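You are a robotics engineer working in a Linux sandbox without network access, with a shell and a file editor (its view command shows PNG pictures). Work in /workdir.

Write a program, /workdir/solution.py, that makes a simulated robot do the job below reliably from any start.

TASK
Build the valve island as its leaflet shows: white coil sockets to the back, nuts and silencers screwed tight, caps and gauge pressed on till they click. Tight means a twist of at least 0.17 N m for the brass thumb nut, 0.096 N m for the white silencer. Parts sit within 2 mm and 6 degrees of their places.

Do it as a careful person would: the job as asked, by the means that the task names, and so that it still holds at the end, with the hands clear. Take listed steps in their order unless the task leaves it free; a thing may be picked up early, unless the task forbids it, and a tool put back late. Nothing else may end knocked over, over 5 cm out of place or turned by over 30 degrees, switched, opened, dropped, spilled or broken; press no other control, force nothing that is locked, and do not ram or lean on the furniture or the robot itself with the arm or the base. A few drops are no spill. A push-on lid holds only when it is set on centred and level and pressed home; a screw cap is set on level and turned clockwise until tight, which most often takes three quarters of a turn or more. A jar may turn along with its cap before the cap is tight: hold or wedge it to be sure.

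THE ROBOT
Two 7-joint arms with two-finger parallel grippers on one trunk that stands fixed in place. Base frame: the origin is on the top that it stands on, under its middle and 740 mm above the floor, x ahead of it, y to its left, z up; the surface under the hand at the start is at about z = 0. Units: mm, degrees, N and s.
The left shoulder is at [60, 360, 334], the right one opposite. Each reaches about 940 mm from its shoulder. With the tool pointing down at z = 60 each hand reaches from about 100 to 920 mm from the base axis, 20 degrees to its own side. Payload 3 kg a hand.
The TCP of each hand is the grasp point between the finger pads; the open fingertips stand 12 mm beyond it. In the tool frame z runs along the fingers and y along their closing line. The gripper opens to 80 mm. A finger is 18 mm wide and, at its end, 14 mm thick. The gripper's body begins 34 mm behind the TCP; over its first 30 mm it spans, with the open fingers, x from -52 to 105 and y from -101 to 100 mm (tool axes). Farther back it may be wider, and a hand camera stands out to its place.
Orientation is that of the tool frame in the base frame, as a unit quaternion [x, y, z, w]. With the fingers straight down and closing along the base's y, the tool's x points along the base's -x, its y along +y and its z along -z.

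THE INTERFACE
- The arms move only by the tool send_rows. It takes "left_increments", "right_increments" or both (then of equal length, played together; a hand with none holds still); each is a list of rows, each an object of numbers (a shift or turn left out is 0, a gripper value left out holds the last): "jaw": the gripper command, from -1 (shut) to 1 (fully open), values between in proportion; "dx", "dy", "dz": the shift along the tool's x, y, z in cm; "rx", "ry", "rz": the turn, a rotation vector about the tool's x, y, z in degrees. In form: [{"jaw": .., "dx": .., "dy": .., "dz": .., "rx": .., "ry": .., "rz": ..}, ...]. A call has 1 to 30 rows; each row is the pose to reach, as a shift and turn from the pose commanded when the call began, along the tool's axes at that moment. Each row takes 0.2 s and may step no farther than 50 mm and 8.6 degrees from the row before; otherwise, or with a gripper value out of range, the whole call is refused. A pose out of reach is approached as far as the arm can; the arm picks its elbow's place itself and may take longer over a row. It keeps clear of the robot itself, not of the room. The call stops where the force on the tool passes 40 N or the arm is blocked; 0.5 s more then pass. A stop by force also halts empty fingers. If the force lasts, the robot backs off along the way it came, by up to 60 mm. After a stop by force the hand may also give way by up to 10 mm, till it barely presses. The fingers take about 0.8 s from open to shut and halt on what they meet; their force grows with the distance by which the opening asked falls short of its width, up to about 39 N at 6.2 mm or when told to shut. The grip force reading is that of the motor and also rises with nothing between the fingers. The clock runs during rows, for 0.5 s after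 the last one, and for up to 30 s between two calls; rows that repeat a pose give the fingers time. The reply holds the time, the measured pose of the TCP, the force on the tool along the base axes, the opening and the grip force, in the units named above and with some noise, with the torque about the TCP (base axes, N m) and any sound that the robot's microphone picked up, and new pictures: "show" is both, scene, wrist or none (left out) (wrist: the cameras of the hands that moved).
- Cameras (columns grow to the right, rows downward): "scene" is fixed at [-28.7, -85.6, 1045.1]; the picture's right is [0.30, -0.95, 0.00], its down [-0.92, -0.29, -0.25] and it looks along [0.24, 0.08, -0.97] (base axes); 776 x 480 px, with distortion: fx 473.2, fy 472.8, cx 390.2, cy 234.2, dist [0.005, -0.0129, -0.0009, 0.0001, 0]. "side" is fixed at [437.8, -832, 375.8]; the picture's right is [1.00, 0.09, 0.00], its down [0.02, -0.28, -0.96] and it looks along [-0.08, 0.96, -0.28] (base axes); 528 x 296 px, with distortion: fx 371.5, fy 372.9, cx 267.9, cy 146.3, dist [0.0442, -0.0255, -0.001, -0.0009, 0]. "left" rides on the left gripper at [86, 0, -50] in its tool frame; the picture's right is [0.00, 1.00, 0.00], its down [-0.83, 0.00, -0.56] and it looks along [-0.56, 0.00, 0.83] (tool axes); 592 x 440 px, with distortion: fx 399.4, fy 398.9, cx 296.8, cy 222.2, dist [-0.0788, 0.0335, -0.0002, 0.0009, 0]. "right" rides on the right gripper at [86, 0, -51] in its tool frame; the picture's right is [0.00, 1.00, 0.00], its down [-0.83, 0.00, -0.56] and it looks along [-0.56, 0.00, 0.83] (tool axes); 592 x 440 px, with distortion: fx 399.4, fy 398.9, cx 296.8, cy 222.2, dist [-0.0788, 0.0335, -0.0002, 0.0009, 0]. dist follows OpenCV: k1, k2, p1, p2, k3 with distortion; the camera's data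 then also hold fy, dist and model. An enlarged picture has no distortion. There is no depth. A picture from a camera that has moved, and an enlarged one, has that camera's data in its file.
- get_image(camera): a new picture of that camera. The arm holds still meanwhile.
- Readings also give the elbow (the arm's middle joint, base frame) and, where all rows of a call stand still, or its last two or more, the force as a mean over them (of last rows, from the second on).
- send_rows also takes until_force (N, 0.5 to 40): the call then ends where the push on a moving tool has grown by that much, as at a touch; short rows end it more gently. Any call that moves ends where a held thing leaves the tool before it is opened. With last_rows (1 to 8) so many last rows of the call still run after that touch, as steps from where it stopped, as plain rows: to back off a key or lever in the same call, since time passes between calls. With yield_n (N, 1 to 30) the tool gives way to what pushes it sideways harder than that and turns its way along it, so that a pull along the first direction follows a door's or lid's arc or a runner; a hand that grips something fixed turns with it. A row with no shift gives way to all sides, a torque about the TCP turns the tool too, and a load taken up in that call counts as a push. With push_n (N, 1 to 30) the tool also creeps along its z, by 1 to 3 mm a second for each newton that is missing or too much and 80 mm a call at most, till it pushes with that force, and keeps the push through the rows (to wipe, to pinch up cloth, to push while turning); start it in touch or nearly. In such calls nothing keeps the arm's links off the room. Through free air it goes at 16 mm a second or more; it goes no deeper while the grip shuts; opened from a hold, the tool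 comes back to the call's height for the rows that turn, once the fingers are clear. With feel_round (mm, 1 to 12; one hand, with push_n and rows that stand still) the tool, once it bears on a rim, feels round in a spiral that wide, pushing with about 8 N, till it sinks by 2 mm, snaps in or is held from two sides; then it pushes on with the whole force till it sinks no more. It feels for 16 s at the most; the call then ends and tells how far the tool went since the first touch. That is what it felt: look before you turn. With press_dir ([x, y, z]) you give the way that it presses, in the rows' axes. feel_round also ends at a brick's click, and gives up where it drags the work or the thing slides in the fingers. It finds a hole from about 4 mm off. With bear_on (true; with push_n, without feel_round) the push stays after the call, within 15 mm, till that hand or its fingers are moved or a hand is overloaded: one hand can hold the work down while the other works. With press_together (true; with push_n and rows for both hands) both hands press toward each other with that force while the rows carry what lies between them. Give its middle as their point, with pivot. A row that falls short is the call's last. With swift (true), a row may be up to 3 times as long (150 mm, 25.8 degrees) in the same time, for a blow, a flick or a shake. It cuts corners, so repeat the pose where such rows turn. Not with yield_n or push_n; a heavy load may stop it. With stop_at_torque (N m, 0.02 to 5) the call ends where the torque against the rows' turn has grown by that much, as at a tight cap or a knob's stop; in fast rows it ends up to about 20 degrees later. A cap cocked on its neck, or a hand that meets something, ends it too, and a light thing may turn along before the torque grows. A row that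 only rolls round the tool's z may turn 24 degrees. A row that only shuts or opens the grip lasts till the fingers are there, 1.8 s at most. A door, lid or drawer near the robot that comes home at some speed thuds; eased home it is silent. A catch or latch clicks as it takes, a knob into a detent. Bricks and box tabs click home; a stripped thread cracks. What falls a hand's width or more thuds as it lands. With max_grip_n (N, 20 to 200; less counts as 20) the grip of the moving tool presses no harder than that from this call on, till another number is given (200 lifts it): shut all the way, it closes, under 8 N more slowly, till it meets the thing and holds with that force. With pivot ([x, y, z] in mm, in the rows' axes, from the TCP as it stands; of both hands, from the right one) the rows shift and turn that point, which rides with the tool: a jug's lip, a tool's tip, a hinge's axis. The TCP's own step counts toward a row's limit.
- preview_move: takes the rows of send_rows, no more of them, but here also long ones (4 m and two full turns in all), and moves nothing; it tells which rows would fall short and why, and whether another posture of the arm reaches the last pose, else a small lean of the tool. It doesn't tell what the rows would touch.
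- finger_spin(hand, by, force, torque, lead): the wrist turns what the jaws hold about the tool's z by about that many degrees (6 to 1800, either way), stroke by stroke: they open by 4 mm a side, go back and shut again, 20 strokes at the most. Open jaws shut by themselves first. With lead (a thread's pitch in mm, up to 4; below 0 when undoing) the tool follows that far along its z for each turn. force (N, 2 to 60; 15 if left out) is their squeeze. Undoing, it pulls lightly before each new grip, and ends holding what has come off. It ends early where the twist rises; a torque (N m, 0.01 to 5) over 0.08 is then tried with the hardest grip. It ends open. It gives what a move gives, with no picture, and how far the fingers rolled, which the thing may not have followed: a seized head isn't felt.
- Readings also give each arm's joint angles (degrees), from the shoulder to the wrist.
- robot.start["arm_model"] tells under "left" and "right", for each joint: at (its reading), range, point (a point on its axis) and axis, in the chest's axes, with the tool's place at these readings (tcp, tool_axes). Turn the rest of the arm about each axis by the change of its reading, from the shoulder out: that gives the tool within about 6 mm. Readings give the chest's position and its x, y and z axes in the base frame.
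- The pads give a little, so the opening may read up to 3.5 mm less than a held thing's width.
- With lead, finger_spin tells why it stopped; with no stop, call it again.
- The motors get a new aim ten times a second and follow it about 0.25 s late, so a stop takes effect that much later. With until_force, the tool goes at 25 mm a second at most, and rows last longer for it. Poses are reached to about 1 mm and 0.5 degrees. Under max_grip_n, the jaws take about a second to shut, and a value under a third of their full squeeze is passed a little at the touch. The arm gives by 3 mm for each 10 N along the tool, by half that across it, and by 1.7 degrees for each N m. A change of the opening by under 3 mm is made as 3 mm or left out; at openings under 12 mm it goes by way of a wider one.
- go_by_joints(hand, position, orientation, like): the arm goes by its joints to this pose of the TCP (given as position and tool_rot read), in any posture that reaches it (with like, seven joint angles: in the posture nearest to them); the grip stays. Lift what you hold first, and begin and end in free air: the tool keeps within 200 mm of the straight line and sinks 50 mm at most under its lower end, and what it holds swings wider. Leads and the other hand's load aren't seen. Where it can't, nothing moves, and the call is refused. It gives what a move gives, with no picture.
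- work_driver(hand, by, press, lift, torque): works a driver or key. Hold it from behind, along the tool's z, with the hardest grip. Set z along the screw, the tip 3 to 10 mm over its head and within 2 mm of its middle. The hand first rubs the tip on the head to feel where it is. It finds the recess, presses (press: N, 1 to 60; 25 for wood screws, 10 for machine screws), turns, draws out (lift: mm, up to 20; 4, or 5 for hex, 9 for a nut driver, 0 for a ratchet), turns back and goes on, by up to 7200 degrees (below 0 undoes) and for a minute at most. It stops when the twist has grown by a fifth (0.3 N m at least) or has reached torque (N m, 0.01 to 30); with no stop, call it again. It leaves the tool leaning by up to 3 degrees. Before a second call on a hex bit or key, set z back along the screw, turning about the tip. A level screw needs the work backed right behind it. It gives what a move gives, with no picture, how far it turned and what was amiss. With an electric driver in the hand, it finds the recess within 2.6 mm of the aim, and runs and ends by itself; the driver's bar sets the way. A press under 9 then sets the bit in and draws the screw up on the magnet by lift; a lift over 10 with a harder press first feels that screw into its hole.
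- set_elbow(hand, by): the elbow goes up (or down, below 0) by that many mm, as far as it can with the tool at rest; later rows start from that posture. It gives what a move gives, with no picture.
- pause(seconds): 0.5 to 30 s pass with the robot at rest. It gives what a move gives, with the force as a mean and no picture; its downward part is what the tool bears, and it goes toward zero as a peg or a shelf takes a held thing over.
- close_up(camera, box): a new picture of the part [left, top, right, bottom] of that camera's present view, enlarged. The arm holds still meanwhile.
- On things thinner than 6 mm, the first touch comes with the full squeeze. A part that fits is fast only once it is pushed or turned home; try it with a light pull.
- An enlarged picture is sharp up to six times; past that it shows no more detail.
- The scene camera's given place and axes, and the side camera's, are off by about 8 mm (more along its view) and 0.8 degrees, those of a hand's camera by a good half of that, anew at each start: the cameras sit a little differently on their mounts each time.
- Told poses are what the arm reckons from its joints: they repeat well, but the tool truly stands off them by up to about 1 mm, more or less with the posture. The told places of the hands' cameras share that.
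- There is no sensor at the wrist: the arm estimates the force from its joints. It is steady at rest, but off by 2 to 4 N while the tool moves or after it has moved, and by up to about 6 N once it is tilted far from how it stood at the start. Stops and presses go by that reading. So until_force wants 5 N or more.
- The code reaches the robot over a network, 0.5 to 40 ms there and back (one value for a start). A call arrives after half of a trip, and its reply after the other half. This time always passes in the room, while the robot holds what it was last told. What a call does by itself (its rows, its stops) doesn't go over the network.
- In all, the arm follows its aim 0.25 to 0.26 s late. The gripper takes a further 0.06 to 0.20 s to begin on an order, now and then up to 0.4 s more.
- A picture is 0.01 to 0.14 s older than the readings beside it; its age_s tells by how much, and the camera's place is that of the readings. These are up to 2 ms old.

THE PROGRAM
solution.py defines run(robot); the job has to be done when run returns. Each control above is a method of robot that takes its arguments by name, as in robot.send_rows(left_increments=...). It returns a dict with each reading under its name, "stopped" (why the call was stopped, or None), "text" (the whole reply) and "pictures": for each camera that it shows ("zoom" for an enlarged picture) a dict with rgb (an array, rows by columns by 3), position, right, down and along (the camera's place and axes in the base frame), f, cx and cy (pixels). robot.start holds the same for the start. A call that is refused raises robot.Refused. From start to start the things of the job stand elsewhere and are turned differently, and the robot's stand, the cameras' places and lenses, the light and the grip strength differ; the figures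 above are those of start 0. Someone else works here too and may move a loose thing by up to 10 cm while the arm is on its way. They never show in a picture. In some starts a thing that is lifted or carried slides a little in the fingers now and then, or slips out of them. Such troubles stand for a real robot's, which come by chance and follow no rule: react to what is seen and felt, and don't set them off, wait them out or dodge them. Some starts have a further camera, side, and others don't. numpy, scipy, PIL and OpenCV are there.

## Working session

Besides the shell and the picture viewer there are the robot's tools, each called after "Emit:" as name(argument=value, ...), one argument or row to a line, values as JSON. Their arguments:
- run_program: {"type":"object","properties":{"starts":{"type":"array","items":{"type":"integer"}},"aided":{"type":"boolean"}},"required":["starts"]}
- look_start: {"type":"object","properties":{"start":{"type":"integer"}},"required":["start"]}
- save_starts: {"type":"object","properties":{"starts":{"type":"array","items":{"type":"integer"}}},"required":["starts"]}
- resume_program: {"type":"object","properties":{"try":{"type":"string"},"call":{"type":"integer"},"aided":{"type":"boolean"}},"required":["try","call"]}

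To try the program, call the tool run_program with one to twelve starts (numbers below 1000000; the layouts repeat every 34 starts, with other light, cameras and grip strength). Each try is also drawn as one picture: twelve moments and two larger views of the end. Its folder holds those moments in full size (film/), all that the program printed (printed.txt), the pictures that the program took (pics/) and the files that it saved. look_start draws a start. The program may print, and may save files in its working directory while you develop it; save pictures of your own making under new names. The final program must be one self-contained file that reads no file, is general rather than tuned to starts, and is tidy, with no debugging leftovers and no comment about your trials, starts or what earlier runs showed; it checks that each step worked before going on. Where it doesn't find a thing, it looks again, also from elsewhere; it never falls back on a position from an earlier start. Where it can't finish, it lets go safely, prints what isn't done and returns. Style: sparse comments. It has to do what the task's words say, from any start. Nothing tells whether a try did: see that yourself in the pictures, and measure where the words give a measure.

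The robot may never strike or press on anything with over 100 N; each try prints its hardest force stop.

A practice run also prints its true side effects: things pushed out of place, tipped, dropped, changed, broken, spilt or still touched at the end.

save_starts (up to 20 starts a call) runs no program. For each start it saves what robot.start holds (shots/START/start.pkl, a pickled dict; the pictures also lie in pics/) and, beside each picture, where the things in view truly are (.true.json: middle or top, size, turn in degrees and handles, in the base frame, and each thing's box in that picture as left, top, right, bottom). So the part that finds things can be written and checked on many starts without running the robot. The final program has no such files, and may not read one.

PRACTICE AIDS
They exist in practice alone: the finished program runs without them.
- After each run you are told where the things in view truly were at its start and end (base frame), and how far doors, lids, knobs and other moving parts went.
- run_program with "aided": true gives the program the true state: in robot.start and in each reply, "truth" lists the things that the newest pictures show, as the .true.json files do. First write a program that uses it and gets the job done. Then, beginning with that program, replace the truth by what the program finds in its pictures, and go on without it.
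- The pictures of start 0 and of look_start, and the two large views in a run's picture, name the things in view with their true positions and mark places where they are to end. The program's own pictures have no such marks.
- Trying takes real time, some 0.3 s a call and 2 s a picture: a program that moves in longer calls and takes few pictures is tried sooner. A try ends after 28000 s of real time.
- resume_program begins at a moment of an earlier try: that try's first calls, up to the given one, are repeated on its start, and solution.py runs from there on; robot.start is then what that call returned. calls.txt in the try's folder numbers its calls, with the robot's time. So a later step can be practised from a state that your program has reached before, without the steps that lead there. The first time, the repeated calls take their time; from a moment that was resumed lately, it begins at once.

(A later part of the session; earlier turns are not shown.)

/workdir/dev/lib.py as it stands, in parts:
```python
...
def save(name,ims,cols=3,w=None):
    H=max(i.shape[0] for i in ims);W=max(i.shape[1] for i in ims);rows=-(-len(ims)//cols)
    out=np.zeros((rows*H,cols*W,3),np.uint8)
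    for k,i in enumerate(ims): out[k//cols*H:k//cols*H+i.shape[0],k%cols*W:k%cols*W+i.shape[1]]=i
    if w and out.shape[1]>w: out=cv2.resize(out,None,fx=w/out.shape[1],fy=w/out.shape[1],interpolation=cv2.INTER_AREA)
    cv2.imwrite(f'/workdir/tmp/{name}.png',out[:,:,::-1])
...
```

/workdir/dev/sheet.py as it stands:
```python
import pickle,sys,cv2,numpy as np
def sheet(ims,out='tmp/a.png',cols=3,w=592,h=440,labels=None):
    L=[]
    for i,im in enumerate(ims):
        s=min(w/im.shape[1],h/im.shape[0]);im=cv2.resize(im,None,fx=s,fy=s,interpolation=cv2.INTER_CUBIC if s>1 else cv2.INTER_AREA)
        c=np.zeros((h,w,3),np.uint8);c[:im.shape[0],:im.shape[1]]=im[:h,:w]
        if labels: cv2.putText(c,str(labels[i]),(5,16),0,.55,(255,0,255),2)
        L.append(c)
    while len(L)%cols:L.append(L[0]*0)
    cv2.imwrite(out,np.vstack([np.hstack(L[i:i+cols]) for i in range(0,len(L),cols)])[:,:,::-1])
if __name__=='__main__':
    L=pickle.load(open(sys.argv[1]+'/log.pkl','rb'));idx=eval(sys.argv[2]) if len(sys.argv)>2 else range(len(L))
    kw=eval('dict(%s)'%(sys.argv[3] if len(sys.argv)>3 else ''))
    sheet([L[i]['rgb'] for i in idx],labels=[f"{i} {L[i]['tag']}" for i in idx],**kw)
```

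```bash
cd /workdir; for s in 230 232 233; do tail -12 runs/017_start$s/calls.txt | cut -c1-200; ls runs/017_start$s/pics | tail -12 | tr '\n' ' '; echo; done; cat dev/t71.py; cat dev/lib.py; cat dev/mock.py | head -80; ls shots | head -50 | tr '\n' ' '; nproc
```

```text
1050 1699.3 s send_rows
1051 1699.3 s get_image
1052 1704.7 s go_by_joints
1053 1706.2 s go_by_joints
1054 1707.7 s go_by_joints
1055 1708.5 s go_by_joints
1056 1709.8 s send_rows
1057 1709.8 s get_image
1058 1716.0 s go_by_joints
1059 1716.1 s get_image
1060 1724.3 s go_by_joints
1061 1726.8 s go_by_joints
951_right.json 951_right.png 959_left.json 959_left.png 969_left.json 969_left.png 977_left.json 977_left.png 987_left.json 987_left.png 995_left.json 995_left.png 
1265 1737.7 s go_by_joints
1266 1739.3 s go_by_joints
1267 1740.8 s go_by_joints
1268 1741.6 s go_by_joints
1269 1742.9 s send_rows
1270 1742.9 s get_image
1271 1747.9 s go_by_joints
1272 1747.9 s get_image
1273 1753.8 s go_by_joints
1274 1753.9 s get_image
1275 1761.5 s go_by_joints
1276 1763.9 s go_by_joints
914_left.json 914_left.png 931_left.json 931_left.png 939_left.json 939_left.png 960_left.json 960_left.png 968_left.json 968_left.png 978_left.json 978_left.png 
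1027 2147.4 s go_by_joints
1028 2148.9 s go_by_joints
1029 2151.1 s go_by_joints
1030 2152.1 s go_by_joints
1031 2154.0 s send_rows
1032 2154.0 s get_image
1033 2157.7 s go_by_joints
1034 2157.7 s get_image
1035 2162.2 s go_by_joints
1036 2164.0 s go_by_joints
1037 2165.6 s go_by_joints
1038 2167.2 s go_by_joints
841_right.json 841_right.png 878_right.json 878_right.png 932_left.json 932_left.png 942_left.json 942_left.png 947_left.json 947_left.png 956_right.json 956_right.png 
"""Plan-level: walk through the steps on a logged first room, with ideal moves."""
from lib import *
def show(p): return (p.hand,p.part.name,apply(inv(room.island),p.part.centre)[:2].round(),'tilt',round(tilt_of(p.part.T)),'sl',round(tilt_of(p.pick.T@DOWN)),'w',p.hold.width,'ROUGH'*p.hold.rough,'eff',round(p.effort,1),round(p.cost,1),'to',p.berth.base.name if p.berth.base else apply(inv(room.island),p.goal[:3,3])[:2].round())
def do(p):
    p.part.T=p.berth.settled(p.goal);room.update()
for run in sys.argv[1:]:
    P=Past(run);n=[x['n'] for x in P.S if x['tag']=='step'][0];P.at(n);room=P.room;room.allows=lambda h,T:room.postures(h,T)[2].max(initial=-99)>-2
    room.slots=[t.T for t in room.named('seal')]
    pl=Planner(room);steps=leaflet_steps(room);t0=time.time();print('==',run,flush=True)
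    while steps:
        t=time.time()
        for _ in range(8):
            p=pl.clearing_move(steps)
            if not p:
                if time.time()-t>10: print('  (clearing check %.0fs)'%(time.time()-t),flush=True)
                break
            print(' clear before',steps[0].name,*show(p),'%.0fs'%(time.time()-t),flush=True);do(p)
        b=steps.pop(0);t=time.time()
        for _ in range(5):
            parts=[x for x in room.named(b.name) if x.attached and b.has(x)] or [x for x in room.named(b.name) if x.loose]
            p=parts and pl.next_move(parts,b)
            if not p: print(' FAIL',b.name,[apply(inv(room.island),x.centre).round() for x in parts],'%.0fs'%(time.time()-t),flush=True);break
            if p.berth is not b or p.effort>14 or time.time()-t>8: print(' ',b.name,':',*show(p),'%.0fs'%(time.time()-t),flush=True)
            do(p)
            if p.berth is b: p.part.fitted=True;p.part.attached=b.fastened;break
    print(' cpu',round(time.time()-t0))
import os;os.environ['OMP_NUM_THREADS']=os.environ['OPENBLAS_NUM_THREADS']='1'
import sys,pickle,json,time,glob
sys.path.insert(0,'/workdir/dev')
for _f in sorted(glob.glob('/workdir/src/p*.py')): exec(compile(open(_f).read(),_f,'exec'))
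from sheet import sheet
np.set_printoptions(precision=2,suppress=True,linewidth=200)
def start(s): return pickle.load(open(f'/workdir/shots/{s}/start.pkl','rb'))
def things(s):
    seen={}
    for f in glob.glob(f'/workdir/shots/{s}/pics/*.true.json'):
        for t in json.load(open(f))['things']: seen[(t['name'],tuple(t['centre']))]=t
    return list(seen.values())
def arms(s=0):
    d=start(s);c=pose(d['chest position'],np.array(d['chest axes']).T)
    return {h:Arm(d['arm_model'][h],c) for h in HANDS}
def views_of(run,cams=None):
    cams=cams or {}
    out=[]
    for p in pickle.load(open(f'/workdir/runs/{run}/log.pkl','rb')):
        v=View(p,cams.setdefault(p['cam'],Camera()));v.p=p;out.append(v)
    return out
def overlay(view,items,z=4,pad=12,others=(),box=None):
    O=[Outline(view,s,T,[*others,*[x for x in items if x[1] is not T]]) for s,T in items]
    uv=np.vstack([o.uv for o in O]+[np.zeros((0,2))])
    if box is None:
        if len(uv)==0: return view.rgb
        lo=np.maximum(uv.min(0)-pad,0).astype(int);hi=np.minimum(uv.max(0)+pad,(view.width,view.height)).astype(int)
    else: lo,hi=np.maximum(np.array(box[:2]),0).astype(int),np.array(box[2:]).astype(int)
    im=cv2.resize(view.rgb[lo[1]:hi[1],lo[0]:hi[0]],None,fx=z,fy=z,interpolation=cv2.INTER_CUBIC)
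    for p in uv: cv2.circle(im,tuple((((p-lo+.5)*z-.5)*8).astype(int).tolist()),int(8*max(1,z/4)),(255,0,255),-1,cv2.LINE_AA,3)
    return im
def calls(run):
    out=[]
    with open(f'/workdir/runs/{run}/calls.pkl','rb') as f:
        while True:
            try: out.append(pickle.load(f))
            except Exception: break
    files=sorted(glob.glob(f'/workdir/runs/{run}/pics/*.png'),key=lambda x:int(os.path.basename(x).split('_')[0]));used={}
    for name,args,reply,dt in out:
        for cam,p in reply.get('pictures',{}).items():
            mine=[x for x in files if x.endswith(f'_{cam}.png')]
            k=used.get(cam,0)
            while k<len(mine) and np.abs(np.array(json.load(open(mine[k][:-3]+'json'))['position'] if json.load(open(mine[k][:-3]+'json')).get('position') else p['position'])-p['position']).max()>.2: k+=1
            if k<len(mine): p['file']=mine[k]
            used[cam]=k+1
    return out
def loaded(reply):
    r=dict(reply)
    if 'pictures' in r: r['pictures']={c:{**p,'rgb':cv2.imread(p['file'])[:,:,::-1].copy()} for c,p in r['pictures'].items() if 'file' in p}
    return r
class Replay:
    """Feeds the logged replies back, whatever is asked, as long as the controls match."""
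    class Refused(Exception): pass
    def __init__(s,run): s.log=calls(run);s.start=loaded(s.log[0][2]);s.i=0
    def __getattr__(s,name):
        def f(**k):
            s.i+=1
            if s.i>=len(s.log) or s.log[s.i][0]!=name: raise EOFError(f'replay differs at {s.i}: {name}')
            if 'refused' in s.log[s.i][2]: raise s.Refused(s.log[s.i][2]['refused'])
            return loaded(s.log[s.i][2])
        return f
def run_views(run,upto=10**9):
    """The rig and the hand views of a run, without replaying its logic."""
    R=Replay(run);rig=Rig(R);vs=[]
    for i,(name,args,reply,dt) in enumerate(R.log[1:upto],1):
        if name=='get_image' and args['camera'] in HANDS and 'refused' not in reply:
            R.i=i-1;v=rig.look(args['camera']);v.call=i;v.hand=args['camera'];v.opening=rig.opening(v.hand);v.q=rig.joints(v.hand);vs.append(v)
        elif name!='get_image': rig.state.update({k:x for k,x in reply.items() if k!='pictures'})
    return rig,vs
def surveyed(run,upto=10**9):
    """A Survey as it stands after the cameras are settled, from a run's pictures."""
    import os
    rig,vs=run_views(run,upto);room=Room(rig);sv=Survey(room);f=f'/workdir/runs/{run}/sight.pkl'
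    if os.path.exists(f): Ts=pickle.load(open(f,'rb'))
    else: Ts=[sight_manifold(v) for v in vs];pickle.dump(Ts,open(f,'wb'))
    sv.views=vs;sv.sightings=[(v,T) for v,T in zip(vs,Ts) if T is not None]
    T=shift(*np.median([T[:2,3] for v,T in sv.sightings],0),28)@turn('z',-90)
    room.things=[Thing('manifold',T),Thing('fittings',T)];sv.set_island(T);sv.settle_cameras()
    return sv
def states(d):
    out=[]
    with open(d+'/states.pkl','rb') as f:
        while True:
            try: out.append(pickle.load(f))
            except Exception: return out
def restore(room,st):
    def th(name,T,score,fitted,solids):
        shape=None
        if solids: shape=Shape([Solid([(c[c[:,2]==z,:2],z) for z in np.unique(c[:,2])]) for c in solids],(),3.)
        t=Thing(name,T,score,shape);t.fitted=fitted;return t
    room.island=st['island'];room.table=room.island[2,3]-DECK;room.things=[th(*t) for t in st['things']];room.update()
    room.loads={h:l and (th(*l[0]),l[1]) for h,l in st['loads'].items()}
    for h,(fix,mat,err,*more) in st['cams'].items():
        c=room.rig.cameras[h];c.fix,c.mat,c.arm.errors=fix,mat,np.r_[err,0,0,0][:10]
        if more: c.mount,c.offset=more
class Past:
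    """A logged run: at(n) gives the room as it stood at picture call n, with that view."""
    def __init__(s,run):
        s.R=Replay(run);s.S=states(f'/workdir/runs/{run}');s.rig=Rig(s.R);s.room=Room(s.rig);s.sv=Survey(s.room);s.F=Finder(s.sv)
        s.pics=[i for i,c in enumerate(s.R.log) if c[0]=='get_image']
    def at(s,n):
        s.rig.state=dict(s.R.start)
        for name,args,reply,dt in s.R.log[1:n+1]: s.rig.state.update({k:x for k,x in reply.items() if k!='pictures'})
        st=[x for x in s.S if x['n']<n or (x['n']==n and x['tag']=='step')];restore(s.room,st[-1])
        if s.R.log[n][0]=='get_image' and s.R.log[n][1]['camera'] in HANDS:
            s.R.i=n-1;h=s.R.log[n][1]['camera'];v=Rig.look(s.rig,h);v.hand=h;v.call=n;return v
def save(name,ims,cols=3,w=None):
    H=max(i.shape[0] for i in ims);W=max(i.shape[1] for i in ims);rows=-(-len(ims)//cols)
    out=np.zeros((rows*H,cols*W,3),np.uint8)
    for k,i in enumerate(ims): out[k//cols*H:k//cols*H+i.shape[0],k%cols*W:k%cols*W+i.shape[1]]=i
    if w and out.shape[1]>w: out=cv2.resize(out,None,fx=w/out.shape[1],fy=w/out.shape[1],interpolation=cv2.INTER_AREA)
    cv2.imwrite(f'/workdir/tmp/{name}.png',out[:,:,::-1])
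def marked(view,shape,T,others=(),size=330,r=None):
    """Crop with edge points, green where borne out."""
    o=Outline(view,shape,T,others,3.);c=view.project(apply(T,shape.middle));r=r or int(shape.radius*view.focal[0]/np.linalg.norm(view.eye-apply(T,shape.middle)))+8;z=size/(2*r)
    M=np.float32([[z,0,(r-c[0])*z],[0,z,(r-c[1])*z]]);im=cv2.warpAffine(view.rgb,M,(size,size),flags=cv2.INTER_CUBIC)
    if o.count:
        off,m=o.peaks(1.5);g=np.exp(-.5*off**2)*np.minimum(m/.6,1)
        for p,x in zip(o.uv,g): cv2.circle(im,tuple(((M@np.r_[p,1])*8).astype(int).tolist()),10,(int(255*(1-x)),int(255*x),0),-1,cv2.LINE_AA,3)
    cv2.putText(im,'%.2f f%.2f'%(rate([view],shape,T,others),tone_fill(view,shape,T,others)),(3,16),0,.55,(255,255,0),1)
    return im
"""Kinematic stand-in for the robot with a flat-shaded renderer, for catching logic errors offline."""
from lib import *
RGB={None:(150,150,140),'black':(40,40,37),'white':(190,188,175),'orange':(184,103,47),'red':(136,48,40),'green':(49,106,69),'blue':(50,80,127),'brass':(135,100,45),'yellow':(169,137,32)}
ALIAS={'orange seal plate':'seal','black blanking block':'block','clamp bar':'bar','solenoid coil':'coil','brass thumb nut':'nut','yellow coil cap':'cap'}
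def sharp():
    for x in SHAPES.values(): x.rounding=0.
def truth_pose(t):
    n=ALIAS.get(t['name'],t['name']);R=turn('z',t['yaw'])
    return n,shift(*t['centre'])@R@shift(*-SHAPES[n].middle)
def faces(solid):
    if not hasattr(solid,'F'):
        solid.F=[]
        for p in solid.planes:
            c=solid.corners[abs(solid.corners@p[:3]+p[3])<2e-3];c=np.unique(c.round(4),axis=0)
            if len(c)<3: continue
            a=unit(c[0]-c.mean(0));b=np.cross(p[:3],a);d=c-c.mean(0);solid.F.append((c[np.argsort(np.arctan2(d@b,d@a))],p[:3]))
    return solid.F
def render(view,items,island,rng):
    K=2;H,W=view.height*K,view.width*K
    if not hasattr(view.camera,'rays'):
        g=np.stack(np.meshgrid((np.arange(W)+.5)/K-.5,(np.arange(H)+.5)/K-.5),-1).reshape(-1,1,2)
        xy=cv2.undistortPoints((g-view.centre)/view.focal,np.eye(3),view.dist).reshape(H,W,2);view.camera.rays=np.dstack([xy,np.ones((H,W))]).astype(np.float32)
    F=view.frame;r=view.camera.rays@F[:3,:3].T.astype(np.float32);eye=F[:3,3]
    z=np.where(r[...,2]<-1e-3,-eye[2]/np.minimum(r[...,2],-1e-3),1e4).astype(np.float32)
    B=inv(island);p=(r*z[...,None]+eye.astype(np.float32))@B[:2,:3].T.astype(np.float32)+B[:2,3].astype(np.float32)
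    im=np.empty((H,W,3),np.float32);im[:]=(150,145,125)
    im[(abs(p[...,0])<405)&(p[...,1]>-115)&(p[...,1]<420)]=(78,86,88);im[(p[...,0]>425)&(p[...,1]>-115)&(p[...,1]<420)]=(90,100,68)
    def poly(X,n,col,bias=0):
        if (apply(inv(F),X)[:,2]<8).any() or n@(eye-X[0])<=0: return
        X=np.vstack([np.linspace(a,b,int(np.linalg.norm(b-a)/15)+1,endpoint=False) for a,b in zip(X,np.roll(X,-1,0))])
        uv=(view.project(X)+.5)*K-.5;lo=np.maximum(np.floor(uv.min(0)),0).astype(int);hi=np.minimum(np.ceil(uv.max(0))+1,(W,H)).astype(int)
        if (hi<=lo).any(): return
        m=np.zeros((hi[1]-lo[1],hi[0]-lo[0]),np.uint8);cv2.fillPoly(m,[((uv-lo)*16).round().astype(np.int32)],1,shift=4)
        S=np.s_[lo[1]:hi[1],lo[0]:hi[0]];d=(n@(X[0]-eye))/np.minimum(r[S]@n.astype(np.float32),-1e-4)-bias
        m=(m>0)&(d<z[S]);z[S][m]=d[m];im[S][m]=col
    for name,shape,T in items:
        c=apply(T,shape.middle)
        if shape.radius<60 and not view.inside(view.project(c),-150): continue
        for s in shape.solids:
            col=np.array(RGB[s.colour]if name not in('leaflet','finger','rack') else {'leaflet':(200,198,185),'finger':(45,42,40),'rack':(120,120,110)}[name],float)
            for c,n in faces(s):
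                n=T[:3,:3]@n;poly(apply(T,c),n,col*(.72+.28*n[2]+.12*n[1]+.06*n[0]))
        h=shape.edges[shape.edge_tones==1]
        for k in range(0,len(h)-15,16): poly(apply(T,h[k:k+16,0]),T[:3,:3]@h[k,2],(14,14,14),.6)
    im=cv2.GaussianBlur(cv2.resize(im,(view.width,view.height),interpolation=cv2.INTER_AREA),(0,0),.7)
    return np.clip(im+rng.normal(0,1.5,im.shape),0,255).astype(np.uint8)
class Mock:
    class Refused(Exception): pass
    def __init__(s,n,extra=None):
        s.start=start(n);s.A=arms(n);s.rng=np.random.default_rng(n);s.t=0;s.n=0;s.pics=0
        s.q={h:np.array(s.start[h+'_joint angles']) for h in HANDS};s.T={h:s.A[h].tools(s.q[h])[0] for h in HANDS};s.op=dict.fromkeys(HANDS,80.);s.held=dict.fromkeys(HANDS)
        M=pickle.load(open('/workdir/tmp/Ms.pkl','rb'))[n] if n!=4 else shift(290,420,0)
        s.M=shift(290,M[1,3],28)@turn('z',-90);s.things=[Thing('manifold',s.M),Thing('fittings',s.M),Thing('leaflet',s.M@shift(0,215,-28)),Thing('leaflet',s.M@shift(691,213,-28))]
        s.things+=[Thing(*truth_pose(t)) for t in things(n)]
        S=[t for t in s.things if t.name=='seal'];s.things.append(Thing('rack',shift(*np.mean([t.T[:2,3] for t in S],0),0)@turn('z',yaw_of(S[0].T))))
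        def free(name,R,box):
            for i in range(999):
                t=Thing(name,s.M@shift(s.rng.uniform(*box[:2]),s.rng.uniform(*box[2:]),-28)@turn('z',s.rng.uniform(-30,30) if name=='holder' else s.rng.uniform(0,360))@R);t.T=resting(t.shape,t.T,0)
                if t.T[0,3]>110 and all(o.shape.depth(apply(inv(o.T)@t.T,t.shape.cloud)).min()>4 for o in s.things): s.things.append(t);return t
        H=free('holder',np.eye(4),(200,300,60,190));free('gauge',np.eye(4),(250,400,-100,280))
        for i in range(3-sum(t.name=='cap' for t in s.things)): free('cap',np.eye(4),(0,400,-150,200))
        free('silencer',KINDS['silencer'].fallen[0],(-100,250,-150,190))
        if n%2: free('silencer',KINDS['silencer'].fallen[0],(-100,250,-150,190))
        else: s.things.append(Thing('silencer',H.T@shift(z=15)))
        s.cam={}
        for h in HANDS:
            v=View(s.start['pictures'][h],Camera());v.camera.fix=twist(s.rng.normal(0,1,6)*(4,4,4,.4,.4,.4))
            T=pose(s.start[h+'_position'],Rotation.from_quat(s.start[h+'_tool_rot']).as_matrix());s.cam[h]=(v,inv(T)@v.told)
        os.makedirs('pics',exist_ok=True);os.system('rm -f pics/*')
        for c,p in s.start['pictures'].items(): cv2.imwrite('pics/0000_%s.png'%c,p['rgb'][:,:,::-1]);json.dump({},open('pics/0000_%s.json'%c,'w'))
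        s.hits=[];s.slips=list(extra or [])
    def reply(s,dt=0,stopped=None,**k):
        s.t+=dt;s.n+=1;r=dict(time_s=s.t,stopped=stopped,text='',pictures={},**k)
        for h in HANDS:
            r.update({h+'_position':s.T[h][:3,3].tolist(),h+'_tool_rot':Rotation.from_matrix(s.T[h][:3,:3]).as_quat().tolist(),h+'_joint angles':s.q[h].tolist(),h+'_opening':s.op[h],h+'_gripper_force':40. if s.held[h] else 0.,h+'_wrist_force':[0,0,0],h+'_wrist_torque':[0,0,0]})
        return r
    def put(s,h,T,like):
        q=s.A[h].postures(T,1.,.2)
        if not len(q): return False
        s.q[h]=q[np.argmin(np.linalg.norm(q-like,axis=1))];s.T[h]=T
0 1 10 11 12 13 14 15 16 17 18 19 2 20 21 22 23 24 25 26 27 28 29 3 30 31 32 33 4 5 6 7 8 9 2
```

```bash
cd /workdir; cat src/p3_parts.py; sed -n 1,184p src/p7_room.py; sed -n 260,281p src/p7_room.py
```

```text
# ---------------------------------------------------------------- the kit

TONES = [None, "hole", "black", "white", "orange", "red", "green", "blue", "brass", "yellow"]

# The island's frame has x to the right, y to the back and its origin on the manifold's top.
STATIONS = (-51.0, -17.0, 17.0, 51.0)
STUDS = ((-88.0, -15.0), (88.0, -15.0))
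EXHAUSTS = ((128.0, -23.0), (128.0, 23.0))
GAUGE_PORT = (-128.0, 0.0)
PORTS = [(u, v) for u in STATIONS for v in (-9.0, 0.0, 9.0)]
DECK, RAILS, RACK_GAP, STEM_BACK = 28.0, 14.0, 71.0, 13.0
HOLDER_HOLES = (0.0, -60.3, 60.3)
IN_HOLDER = {"silencer": shift(), "gauge": shift(z=-10)}


def through(diameter, height, at=(0, 0)):
    return [hole(diameter, height, at), hole(diameter, 0, at, -1)]


def valve(colour):
    return Shape([prism(oblong(21.5, 52), 0, 32.3, colour), rod(9, 32.3, 69, at=(0, STEM_BACK), tip=1.5)],
                 rounding=1.0)


SHAPES = {
    "manifold": Shape([prism(oblong(300, 80, 1.5), -DECK, 0)]
                      + [rod(4, 0, 12, at=(u, v), tip=1.2) for u in STATIONS for v in (-19, 19)]
                      + [rod(6, 0, 55.5, at=p, tip=1) for p in STUDS],
                      [hole(6, 0, p) for p in PORTS] + [hole(10.4, 0, p) for p in EXHAUSTS]
                      + [hole(8.4, 0, GAUGE_PORT)], 4.0),
    "holder": Shape([prism(oblong(171, 40, 1.5), 0, 15)], [hole(9.6, 15, (x, 0)) for x in HOLDER_HOLES], 4.0),
    "fittings": Shape([prism(oblong(120, 12), -22, -6, at=(0, -46))]
                      + [prism(oblong(20, 116), -DECK, -21, at=(u, 0)) for u in (-110, 110)], (), 3.0),
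    "rack": Shape([prism(oblong(208, 126), 0, 5, at=(0, 27)), prism(oblong(186, 30), 5, 13)], (), 4.0),
    "leaflet": Shape([Solid([(oblong(420, 195) + (0, 97.5), 0), (oblong(420, 4) + (0, 150.5), 257)])], (), 8.0),
    "finger": Shape([prism(oblong(18, 16), -8, 11, at=(0, 7)),
                     Solid([(oblong(18, 16) + (0, 7), -8), (oblong(22, 29) + (0, 14), -34)])]),
    "seal": Shape([prism(oblong(22, 52, 2), 0, 5, "orange")],
                  [h for v in (-19, -9, 0, 9, 19) for h in through(4.8 if abs(v) > 9 else 5.7, 5, (0, v))]),
    "blue valve": valve("blue"),
    "red valve": valve("red"),
    "green valve": valve("green"),
    "block": Shape([prism(oblong(22, 52), 0, 32, "black")], [hole(4.8, 0, (0, v), -1) for v in (-19, 19)],
                   rounding=2.0),
    "bar": Shape([prism(oblong(198, 16, 2), 0, 8)], through(7, 8, (-88, 0)) + through(7, 8, (88, 0)), 3.0),
    "nut": Shape([rod(14, 0, 5, "brass"), rod(24.5, 5, 15, "brass")], through(6.2, 15)),
    "coil": Shape([prism(oblong(21.5, 23.5, 2.5), 0, 28.3, "black"),
                   prism(oblong(16.5, 9, 1.2), 7.8, 22.7, "white", (0, 16.25))], through(9.6, 28.3), rounding=0.3),
    "cap": Shape([rod(18, 0, 14, "yellow", tip=1.5)], [hole(9, 0, facing=-1)], rounding=1.5),
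    "silencer": Shape([rod(9.3, -7.7, 0, "brass", foot=1.5), prism(ring(21, 6), 0, 7, "brass"),
                       rod(18.2, 7, 32, "white", tip=1.5)]),
    "gauge": Shape([rod(8, 0, 10.5, "brass", foot=1), rod(13.8, 10.5, 17, "brass"),
                    rod(40, 17, 36, "black", foot=1, tip=1), rod(35.5, 36, 36.4, "white")], faint="black"),
}

COIL_BODY, SOCKET = Shape(SHAPES["coil"].solids[:1], SHAPES["coil"].holes), Shape(SHAPES["coil"].solids[1:])

FLIP = turn("y", 180)
SIDES = [turn("y", 90), turn("y", -90)]
ENDS = [turn("x", 90), turn("x", -90)]
ROUND = 1


class Kind:
    """What the parts of one name have in common: how many there are, the tones and patch sizes that give
    them away, the turn about their axis after which they are the same, and the ways they can have fallen."""

    def __init__(self, count, patches, period, fallen):
        self.count, self.patches, self.period, self.fallen = count, patches, period, fallen


KINDS = {
    "seal": Kind(4, {"orange": 26}, 180, []),
    "bar": Kind(1, {}, 180, []),
    "holder": Kind(1, {}, 180, []),
    "blue valve": Kind(1, {"blue": 30}, 360, SIDES + ENDS),
    "red valve": Kind(1, {"red": 30}, 360, SIDES + ENDS),
    "green valve": Kind(1, {"green": 30}, 360, SIDES + ENDS),
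    "cap": Kind(3, {"yellow": 18}, ROUND, [FLIP, turn("y", 90)]),
    "nut": Kind(2, {"brass": 24}, ROUND, [FLIP, turn("y", 90)]),
    "silencer": Kind(2, {"brass": 10, "white": 18}, ROUND, [turn("y", 90) @ turn("z", 30), FLIP]),
    "gauge": Kind(1, {"white": 34, "black": 30}, ROUND, [FLIP, turn("y", 90), turn("y", 47)]),
    "coil": Kind(3, {"black": 20}, 360, [FLIP] + SIDES + ENDS),
    "block": Kind(1, {"black": 28}, 180, [FLIP, SIDES[0], ENDS[0]]),
}


class Thing:
    def __init__(self, name, T, score=1.0, shape=None):
        self.name, self.T, self.score = name, T, score
        self.shape = shape or SHAPES[name]
        self.fitted = self.steady = self.attached = False
        self.doubts, self.way_up = 0, None

    @property
    def centre(self):
        return apply(self.T, self.shape.middle)

    @property
    def loose(self):
        return self.name in KINDS and not (self.fitted or self.attached)


def posed(things):
    return [(t.shape, t.T) for t in things]


def resting(shape, T, level):
    """T, raised or lowered until the shape just touches that level."""
    return shift(z=level - apply(T, shape.corners)[:, 2].min()) @ T


# ---------------------------------------------------------------- keeping clear

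# Boxes in tool axes, as x, y and z ranges: body, back plate, camera, its bracket and the wrist.
BODY = np.array([[-23, 23, -101, 101, -58, -34], [-32, 32, -101, 101, -104, -58], [-52, -23, -25, 25, -90, -47],
                 [68, 96, -17, 17, -68, -32], [96, 105, -17, 17, -62, -40], [25, 70, -8, 8, -100, -58],
                 [-48, 48, -48, 48, -260, -104], [-32, 32, -92, 92, -150, -104]], float)
BOX_CORNERS = np.array([[x, y, z] for x in (0, 1) for y in (2, 3) for z in (4, 5)])
# In the island's frame: the back wall, the window, and the upper edge of its sill.
WALL, WINDOW, SILL = 420.0, -730.0, (-605.0, 135.0)
# What the robot itself keeps between its parts, and about how well the balls tell that.
MARGIN, DOUBT = 30.0, 8.0
MAST_FOOT = [rod(103, 0, 46), prism(oblong(72, 72), 46, 63), rod(62, 63, 88),
             prism(oblong(180, 56, 6), 88, 105, at=(-16, 0))]


def finger_boxes(opening):
    w = opening / 2
    one = np.array([[-9, 9, w, w + 14.5, -6, 12], [-10, 10, w, w + 21, -20, -6], [-11, 11, w, w + 28, -34, -20]])
    return np.vstack([one, one[:, [0, 1, 3, 2, 4, 5]] * (1, 1, -1, -1, 1, 1)])


def bounds(opening, load=None):
    """Boxes round the fingers, the rest of the hand, and a load that is given as a part and its pose there."""
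    boxes = [finger_boxes(opening), BODY]
    if load:
        corners = apply(load[1], load[0].shape.corners)
        boxes.append(np.c_[corners.min(0), corners.max(0)].reshape(1, 6))
    return np.vstack(boxes)


class Room:
    """What stands on the bench, and ways for the arms to get about among it."""

    def __init__(self, rig):
        self.rig, self.things, self.island, self.table = rig, [], None, 0.0
        self.loads, self.chance = dict.fromkeys(HANDS), np.random.default_rng(0)
        self.parking, self.slots, self.trail, self.barred = {}, [], {hand: [] for hand in HANDS}, []
        for (hand, arm), side in zip(rig.arms.items(), (1, -1)):
            q = arm.postures(shift(320, 470 * side, 620) @ DOWN)
            self.parking[hand] = q[np.argmin(np.abs(q[:, [0, 2, 4]]).sum(1))]
        columns = [rod(width, 0, height, at=arm.shoulder[:2]) for arm in rig.arms.values()
                   for width, height in ((144, 140), (112, 300))]
        self.stand = np.vstack([Shape(MAST_FOOT, spacing=4).cloud, Shape(columns, spacing=8).cloud])
        self.update()

    def update(self):
        """To be called when things have come, gone or moved."""
        cloud = np.vstack([apply(t.T, t.shape.cloud) for t in self.things] + [self.stand])
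        self.cloud, self.tree, self.tall = cloud.T.copy(), cKDTree(cloud), cKDTree(cloud[cloud[:, 2] > self.table + 60])

    def named(self, name):
        return [t for t in self.things if t.name == name]

    def others(self, *things):
        return [t for t in self.things if t not in things]

    def replace(self, old, new):
        self.things = self.others(*old) + list(new)
        self.update()

    def plane_gaps(self, points):
        gap = points[..., 2] - self.table
        if self.island is not None:
            u, v, z = np.moveaxis(apply(inv(self.island), points), -1, 0)
            sill = np.hypot((u - SILL[0]).clip(0), (z - SILL[1]).clip(0))
            gap = np.min([gap, WALL - v, u - WINDOW, sill], 0)
        return gap

    def box_gaps(self, T, boxes, far=25.0):
        """Distances, up to far, from boxes in the axes of T to the things and to the table and walls."""
        corners = apply(T, boxes[:, BOX_CORNERS])
        flat = self.plane_gaps(corners).min(1)
        low, high = corners.min((0, 1))[:, None] - far, corners.max((0, 1))[:, None] + far
        near = self.cloud.compress(((self.cloud > low) & (self.cloud < high)).all(0), 1)
        near, gaps = T[:3, :3].T @ (near - T[:3, 3:]), np.full(len(boxes), far)
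        for i, box in enumerate(boxes[..., None] if near.size else ()):
            out = np.maximum(box[::2] - near, near - box[1::2])
            out = out.compress(out.max(0) < far, 1)
            if out.size:
                gaps[i] = min(far, (np.linalg.norm(out.clip(0), axis=0) + out.max(0).clip(None, 0)).min())
        return gaps, flat

    def hand_gaps(self, T, opening):
        """The room round the fingers, round the rest of the hand, and under the fingertips."""
        gaps, flat = self.box_gaps(T, bounds(opening))
        return gaps[:6].min(), min(gaps[6:].min(), flat[6:].min()), flat[:6].min()

    def hand_room(self, T, opening):
        """The least of these; the rest of the hand, which is known less well than the fingers, needs more."""
        fingers, body, floor = self.hand_gaps(T, opening)
        return min(fingers, body - 3, floor)

    def outward(self, T):
        """The level direction from the nearest of the mast and the arms' bases to T, and the distance."""
        away = (T[:3, 3] - [0 * UP, *(arm.shoulder for arm in self.rig.arms.values())]) * (1, 1, 0)
        distances = np.linalg.norm(away, axis=1)
        return unit(away[np.argmin(distances)]), distances.min()

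    def over(self, T, height, boxes=BODY):
        """T, that much higher: straight up, or back along the tool where that leads away from the robot's foot."""
        (out, distance), back = self.outward(T), -T[:3, 2]
        if distance < 150 and out @ back > 0.25 and back[2] > 0.2:
            way = np.linspace(T, T @ shift(z=-height / back[2]), 6)[1:]
            if all(self.box_gaps(P, boxes)[0].min() > 0.5 for P in way):
                return way[-1]
        return shift(z=height) @ T

    def way_up(self, hand, q, T, opening, load, least=45.0):
        """Two poses that lead from T to over the island, up and then, where the arm is cramped, aside;
        the posture at the second, if there is one; and the least that the arm spares on the way."""
        arm, boxes, (out, _) = self.rig.arms[hand], bounds(opening, load), self.outward(T)
        start = self.over(T, least, boxes)
        top = shift(z=max(self.table + 130 - apply(start, boxes[:, BOX_CORNERS])[..., 2].min(), 0)) @ start
        best, cramped = (start, top, None, -np.inf), self.spare(hand, arm.balls(q, opening))[0] < 40
        first = self.follow(hand, q, start, opening) if cramped else q
        for aside, bend, lean in ((0, 0, 0), (45, 0, 0), (90, 0, 0), (70, 70, 0), (70, -70, 0), (55, 0, 14)):
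            leaning = twist(np.r_[0, 0, 0, lean * np.cross(out, UP)]) @ top
            high = pose(top[:3, 3] + apply(turn("z", bend), aside * out), leaning[:3, :3])
            way = np.linspace(start, high, 6)[1:] if aside else [high]
            if first is not None and min(np.min(self.box_gaps(P, boxes)) for P in way) > 6:
                if (found := self.follow(hand, first, high, opening)) is not None:
                    passed = np.vstack([(q + first) / 2, np.linspace(first, found, 5)])
                    spares = self.spare(hand, arm.balls(passed, opening))
                    if (spare := min(spares.min(), spares[-1] - DOUBT)) > best[3] + 1:
                        best = start, high, found, spare
                    if spare > min(DOUBT, spares[:2].min() - 1):
                        break
        return best

    def spare(self, hand, balls, beside=None):
        """By how much the arm keeps farther from the robot's parts than the robot insists on, with the other arm
        parked or at beside."""
        arm, second = self.rig.arms[hand], self.rig.arms[other(hand)]
        fixed = np.vstack([second.bulk(self.parking[other(hand)] if beside is None else beside), arm.foot,
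                           MAST_BALLS - (0, 0, 0, MARGIN - 7)])
        out = arm.link_of >= 2
        gaps = [ball_gap(balls[:, out], arm.radii[out], fixed[:, :3], fixed[:, 3]),
                arm.own_gap(balls, 0, 4), arm.own_gap(balls, 1, 5), arm.own_gap(balls, 3, 6)]
        return np.min(gaps, 0) - MARGIN

    def arm_gaps(self, hand, q, opening=40.0, beside=None):
        """For each posture, the room from the arm's links to things and walls, and what it has to spare."""
        arm = self.rig.arms[hand]
        balls, links = arm.balls(q, opening), (arm.link_of >= 2) & (arm.link_of <= 5)
        room = np.minimum(self.plane_gaps(balls[:, links]),
                          self.tall.query(balls[:, links], distance_upper_bound=150)[0]) - arm.radii[links]
        return np.minimum(room.min(1), arm.own_gap(balls, 4, 6) + 10) - 10, self.spare(hand, balls, beside)

    def postures(self, hand, T, least=0.0, opening=40.0):
        """The postures that reach T with room to spare, the cost of each and what it spares, the cheapest first."""
        arm = self.rig.arms[hand]
        q = arm.postures(T, 6.0)
        if not len(q):
            return q, np.zeros(0), np.zeros(0)
        gap, spare = self.arm_gaps(hand, q, opening)
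        cost = (12 * np.exp(-arm.slack(q) / 10) + 6 * np.exp(-(q[:, 3] - arm.limits[3, 0]) / 25)
                + 8 * np.exp(-gap.clip(0) / 20) + 8 * np.exp(-spare.clip(-DOUBT) / 12)
                + (q[:, 2] / 60) ** 2 + (q[:, 4] / 70) ** 2 + 5 * (q[:, 5] < -10))
        order = [i for i in np.argsort(cost) if min(gap[i], spare[i] + DOUBT) > least]
        return q[order], cost[order], spare[order]

    def follow(self, hand, q, T, opening):
        """The posture for T that is nearest to q, if there is one close by."""
        found, cost, _ = self.postures(hand, T, 0, opening)
        if len(found):
            change = np.linalg.norm(found - q, axis=1)
            best = np.argmin(change + 2 * cost)
            if change[best] < 70:
                return found[best]
        return None

    def leeway(self, hand, q):
        """For each posture, by how much the room round arm, hand and load passes what a swing needs."""
        opening = self.rig.opening(hand)
        boxes = bounds(opening, self.loads[hand])
        hands = np.array([np.min(self.box_gaps(T, boxes)) for T in self.rig.arms[hand].tools(q)])
        links, spare = self.arm_gaps(hand, q, opening, self.rig.joints(other(hand)))
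        return np.array([hands - 18, links - 8, spare - 2 * DOUBT])

    def is_free(self, hand, postures):
        """Whether the arm can swing through these postures; near its ends the way may be as tight as they are."""
        q = np.vstack([np.linspace(a, b, int(np.abs(b - a).max() / 4) + 4) for a, b in itertools.pairwise(postures)])
                    break
            else:
                return
        raise Trouble("the robot declines all ways for the arm")

    def allows(self, hand, T):
        """Whether the robot itself counts this pose as clear of its body."""
        self.park(other(hand))
        fault = self.rig.preview(hand, [untwist(inv(self.rig.tool(hand)) @ T)])
        return not fault or "another posture" in fault

    def reach(self, hand, T):
        """Brings the tool to T, with the other arm parked."""
        q, cost, _ = self.postures(hand, T)
        if not len(q):
            raise Trouble("out of reach")
        self.park(other(hand))
        self.travel(hand, q[np.argmin(cost + np.linalg.norm(q - self.rig.joints(hand), axis=1) / 60)], T)

    def park(self, hand, within=12):
        if np.abs(self.rig.joints(hand) - self.parking[hand]).max() > within:
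            self.travel(hand, self.parking[hand])
```

```bash
cd /workdir/dev; cat > t160.py <<'E'
from lib import *
ims=[]
for s in (230,232,233):
    fs=sorted(glob.glob(f'/workdir/runs/017_start{s}/pics/*.png'),key=lambda x:int(os.path.basename(x).split('_')[0]))
    print(s,[os.path.basename(f) for f in fs[-6:]])
    for f in fs[-3:]:
        im=cv2.imread(f)[:,:,::-1].copy();cv2.putText(im,f'{s} '+os.path.basename(f),(3,18),0,.6,(255,255,0),2);ims.append(im)
print(open(fs[-1][:-3]+'json').read())
save('a',ims,3)
E
timeout 60 python3 t160.py; cat ../src/p6_rig.py | sed -n 1,123p; grep -n "class View" -A45 ../src/p4_vision.py
```

```text
230 ['1049_left.png', '1055_left.png', '1065_left.png', '1112_left.png', '1118_left.png', '1120_left.png']
232 ['1279_right.png', '1287_left.png', '1332_left.png', '1339_left.png', '1341_left.png', '1344_left.png']
233 ['1037_left.png', '1042_left.png', '1051_right.png', '1096_right.png', '1103_right.png', '1105_right.png']
{"position": [577.0, -160.2, 222.2], "right": [-1.0, 0.0063, 0.0042], "down": [0.0076, 0.8651, 0.5015], "along": [-0.0005, 0.5015, -0.8651], "f": 399.4, "cx": 296.8, "cy": 222.2, "fy": 398.9, "dist": [-0.0788, 0.0335, -0.0002, 0.0009, 0], "model": "radial", "age_s": 0.03}


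# ---------------------------------------------------------------- the robot

ROW_KEYS = ("dx", "dy", "dz", "rx", "ry", "rz")


def as_rows(hand, moves):
    return {hand + "_increments": [dict(zip(ROW_KEYS, (m * (0.1, 0.1, 0.1, 1, 1, 1)).tolist())) for m in moves]}


class Rig:
    """The robot's readings, and its moves in terms of base-frame poses."""

    def __init__(self, robot):
        self.robot, self.state = robot, dict(robot.start)
        chest = pose(self.state["chest position"], np.array(self.state["chest axes"]).T)
        self.arms = {h: Arm(self.state["arm_model"][h], chest) for h in HANDS}
        self.cameras = {h: Camera(self.arms[h]) for h in HANDS}
        self.lenses = {h: View(self.state["pictures"][h], self.cameras[h]) for h in HANDS}
        self.pairs = {h: [(self.told(h), self.lenses[h].told)] for h in HANDS}
        for hand in HANDS:
            self.learn_mount(hand)
        self.sounds = []

    def call(self, control, **arguments):
        try:
            reply = getattr(self.robot, control)(**arguments)
        except self.robot.Refused as refusal:
            raise Trouble(f"{control} was refused: {refusal}")
        self.state.update(reply)
        if reply.get("heard"):
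            self.sounds.append(str(reply["heard"]))
        return reply

    def told(self, hand):
        return pose(self.state[hand + "_position"], Rotation.from_quat(self.state[hand + "_tool_rot"]).as_matrix())

    def tool(self, hand):
        return self.arms[hand].bias(self.joints(hand)) @ self.told(hand)

    def learn_mount(self, hand):
        pairs, camera = self.pairs[hand], self.cameras[hand]
        first = inv(pairs[0][0]) @ pairs[0][1]

        def misses(x):
            return np.r_[0.1 * x[6:], np.ravel([untwist(inv(shift(*x[6:]) @ tool @ first @ twist(x)) @ eye)
                                                for tool, eye in pairs])]

        x = least_squares(misses, np.zeros(9)).x
        camera.mount, camera.offset = first @ twist(x), x[6:]

    def joints(self, hand):
        return np.array(self.state[hand + "_joint angles"], float)

    def opening(self, hand):
        return float(self.state[hand + "_opening"])

    def moves(self, hand, goals, step, spin=8.0):
        """Shifts and turns in the tool's axes, one for each row, that lead in straight lines through the goals."""
        back, last, out = inv(self.tool(hand)), np.zeros(6), []
        for goal in goals:
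            move = untwist(back @ goal)
            change = move - last
            count = int(np.ceil(max(np.linalg.norm(change[:3]) / step, np.linalg.norm(change[3:]) / spin, 0.1)))
            out += [last + change * (k + 1) / count for k in range(count)]
            last = move
        return out if len(out) <= 30 else self.moves(hand, goals, 1.2 * step, min(1.2 * spin, 24.0))

    def preview(self, hand, moves):
        """Why these moves would fall short, if they would."""
        text = self.call("preview_move", **as_rows(hand, moves))["text"]
        return text.partition("would fall short")[2]

    def can_glide(self, hand, *goals):
        """Whether the arm gets through the goals; before the last two rows it may swerve a little."""
        moves = self.moves(hand, goals, 20)
        fault = self.preview(hand, moves)
        short = re.search(r"(\d+) \(.*?short by ([\d.]+) mm and ([\d.]+)", fault)
        return not fault or bool(short) and int(short[1]) < len(moves) - 1 and float(short[2]) + float(short[3]) < 12

    def glide(self, hand, *goals, step=20.0, **options):
        return self.call("send_rows", **as_rows(hand, self.moves(hand, goals, step)), **options)

    def back_off(self, hand, *goals, step=20.0):
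        """The same away from a touch, whose force can stop the first row."""
        if "in row 1 " in (self.glide(hand, *goals, step=step)["stopped"] or ""):
            self.glide(hand, *goals, step=step)

    def jaws(self, hand, width):
        self.call("send_rows", **{hand + "_increments": [{"jaw": float(np.clip(width / 40 - 1, -1, 1))}]})

    def swing(self, hand, T, q):
        T = inv(self.arms[hand].bias(q)) @ T
        return self.call("go_by_joints", hand=hand, position=T[:3, 3].tolist(), like=q.tolist(),
                         orientation=Rotation.from_matrix(T[:3, :3]).as_quat().tolist())

    def bulk(self, joints, hand=None):
        """The robot as one posed shape, without the wrist of that hand."""
        balls = [MAST_BALLS, [[0, 0, 15, 48], [0, 0, 70, 38]], ball_row((-95, 0, 100), (45, 0, 100), 30, 5)]
        for side, arm in self.arms.items():
            balls.append(arm.bulk(joints[side])[:len(arm.foot) + (arm.link_of < (5 if side == hand else 7)).sum()])
        balls = np.vstack(balls)
        return Balls(balls[:, :3], balls[:, 3]), np.eye(4)

    def screens(self, hand, T, opening, joints):
        """What of the robot can block this hand's camera."""
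        fingers = [(SHAPES["finger"], T @ turn("z", a) @ shift(y=opening / 2)) for a in (0, 180)]
        return [self.bulk(joints, hand)] + fingers

    def look(self, hand):
        picture = self.call("get_image", camera=hand)["pictures"][hand]
        joints = {h: self.joints(h) for h in HANDS}
        screens = self.screens(hand, self.tool(hand), self.opening(hand), joints)
        view = View(picture, self.cameras[hand], joints[hand], screens)
        self.pairs[hand].append((self.told(hand), view.told))
        return view

    def gaze(self, hand, target, yaw, distance, slant):
        """The tool pose from which the camera sees target at that distance, slant degrees off the vertical."""
        R = turn("z", yaw) @ DOWN @ turn("y", 34 - slant)
        camera = R @ self.cameras[hand].mount
        return shift(*(target - distance * camera[:3, 2] - camera[:3, 3])) @ R
20:class View:
21-    def __init__(self, picture, camera, joints=None, screens=()):
22-        self.camera, self.joints, self.screens = camera, joints, list(screens)
23-        self.rgb = picture["rgb"]
24-        self.height, self.width = self.rgb.shape[:2]
25-        axes = np.array([picture["right"], picture["down"], picture["along"]]).T
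26-        self.told = pose(picture["position"], Rotation.from_matrix(axes).as_matrix())
27-        self.focal = np.array([picture["f"], picture.get("fy", picture["f"])])
28-        self.centre = np.array([picture["cx"], picture["cy"]])
29-        self.dist = np.array(picture.get("dist", np.zeros(5)), float)
30-        self.cache = {}
31-        self.locate()
32-
33-    def locate(self, frame=None):
34-        if frame is None:
35-            frame = shift(*-self.camera.offset) @ self.told @ self.camera.fix
36-            if self.joints is not None:
37-                frame = self.camera.arm.bias(self.joints) @ frame
38-        self.frame, self.back, self.eye, self.cones = frame, inv(frame), frame[:3, 3], {}
39-
40-    @property
41-    def tool(self):
42-        return self.frame @ inv(self.camera.mount @ self.camera.fix)
43-
44-    def project(self, points):
45-        p = apply(self.back, points)
46-        xy = np.clip(p[..., :2] / np.maximum(p[..., 2:], 1.0), -2, 2)
47-        x, y = xy[..., 0], xy[..., 1]
48-        k1, k2, p1, p2, _ = self.dist
49-        r2 = x * x + y * y
50-        g = 1 + k1 * r2 + k2 * r2 * r2
51-        xy = np.stack([x * g + 2 * p1 * x * y + p2 * (r2 + 2 * x * x),
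52-                       y * g + 2 * p2 * x * y + p1 * (r2 + 2 * y * y)], -1)
53-        return xy * self.focal + self.centre
54-
55-    def on_level(self, pixels, z):
56-        """Where the rays of these pixels meet the height z."""
57-        xy = (np.asarray(pixels, float).reshape(-1, 1, 2) - self.centre) / self.focal
58-        xy = cv2.undistortPoints(xy, np.eye(3), self.dist)[:, 0]
59-        rays = np.c_[xy, np.ones(len(xy))] @ self.frame[:3, :3].T
60-        return self.eye + rays * ((z - self.eye[2]) / np.minimum(rays[:, 2], -1e-3))[:, None]
61-
62-    def inside(self, uv, border=2):
63-        return ((uv > border) & (uv < (self.width - 1 - border, self.height - 1 - border))).all(-1)
64-
65-    def hidden(self, points, things=()):
```

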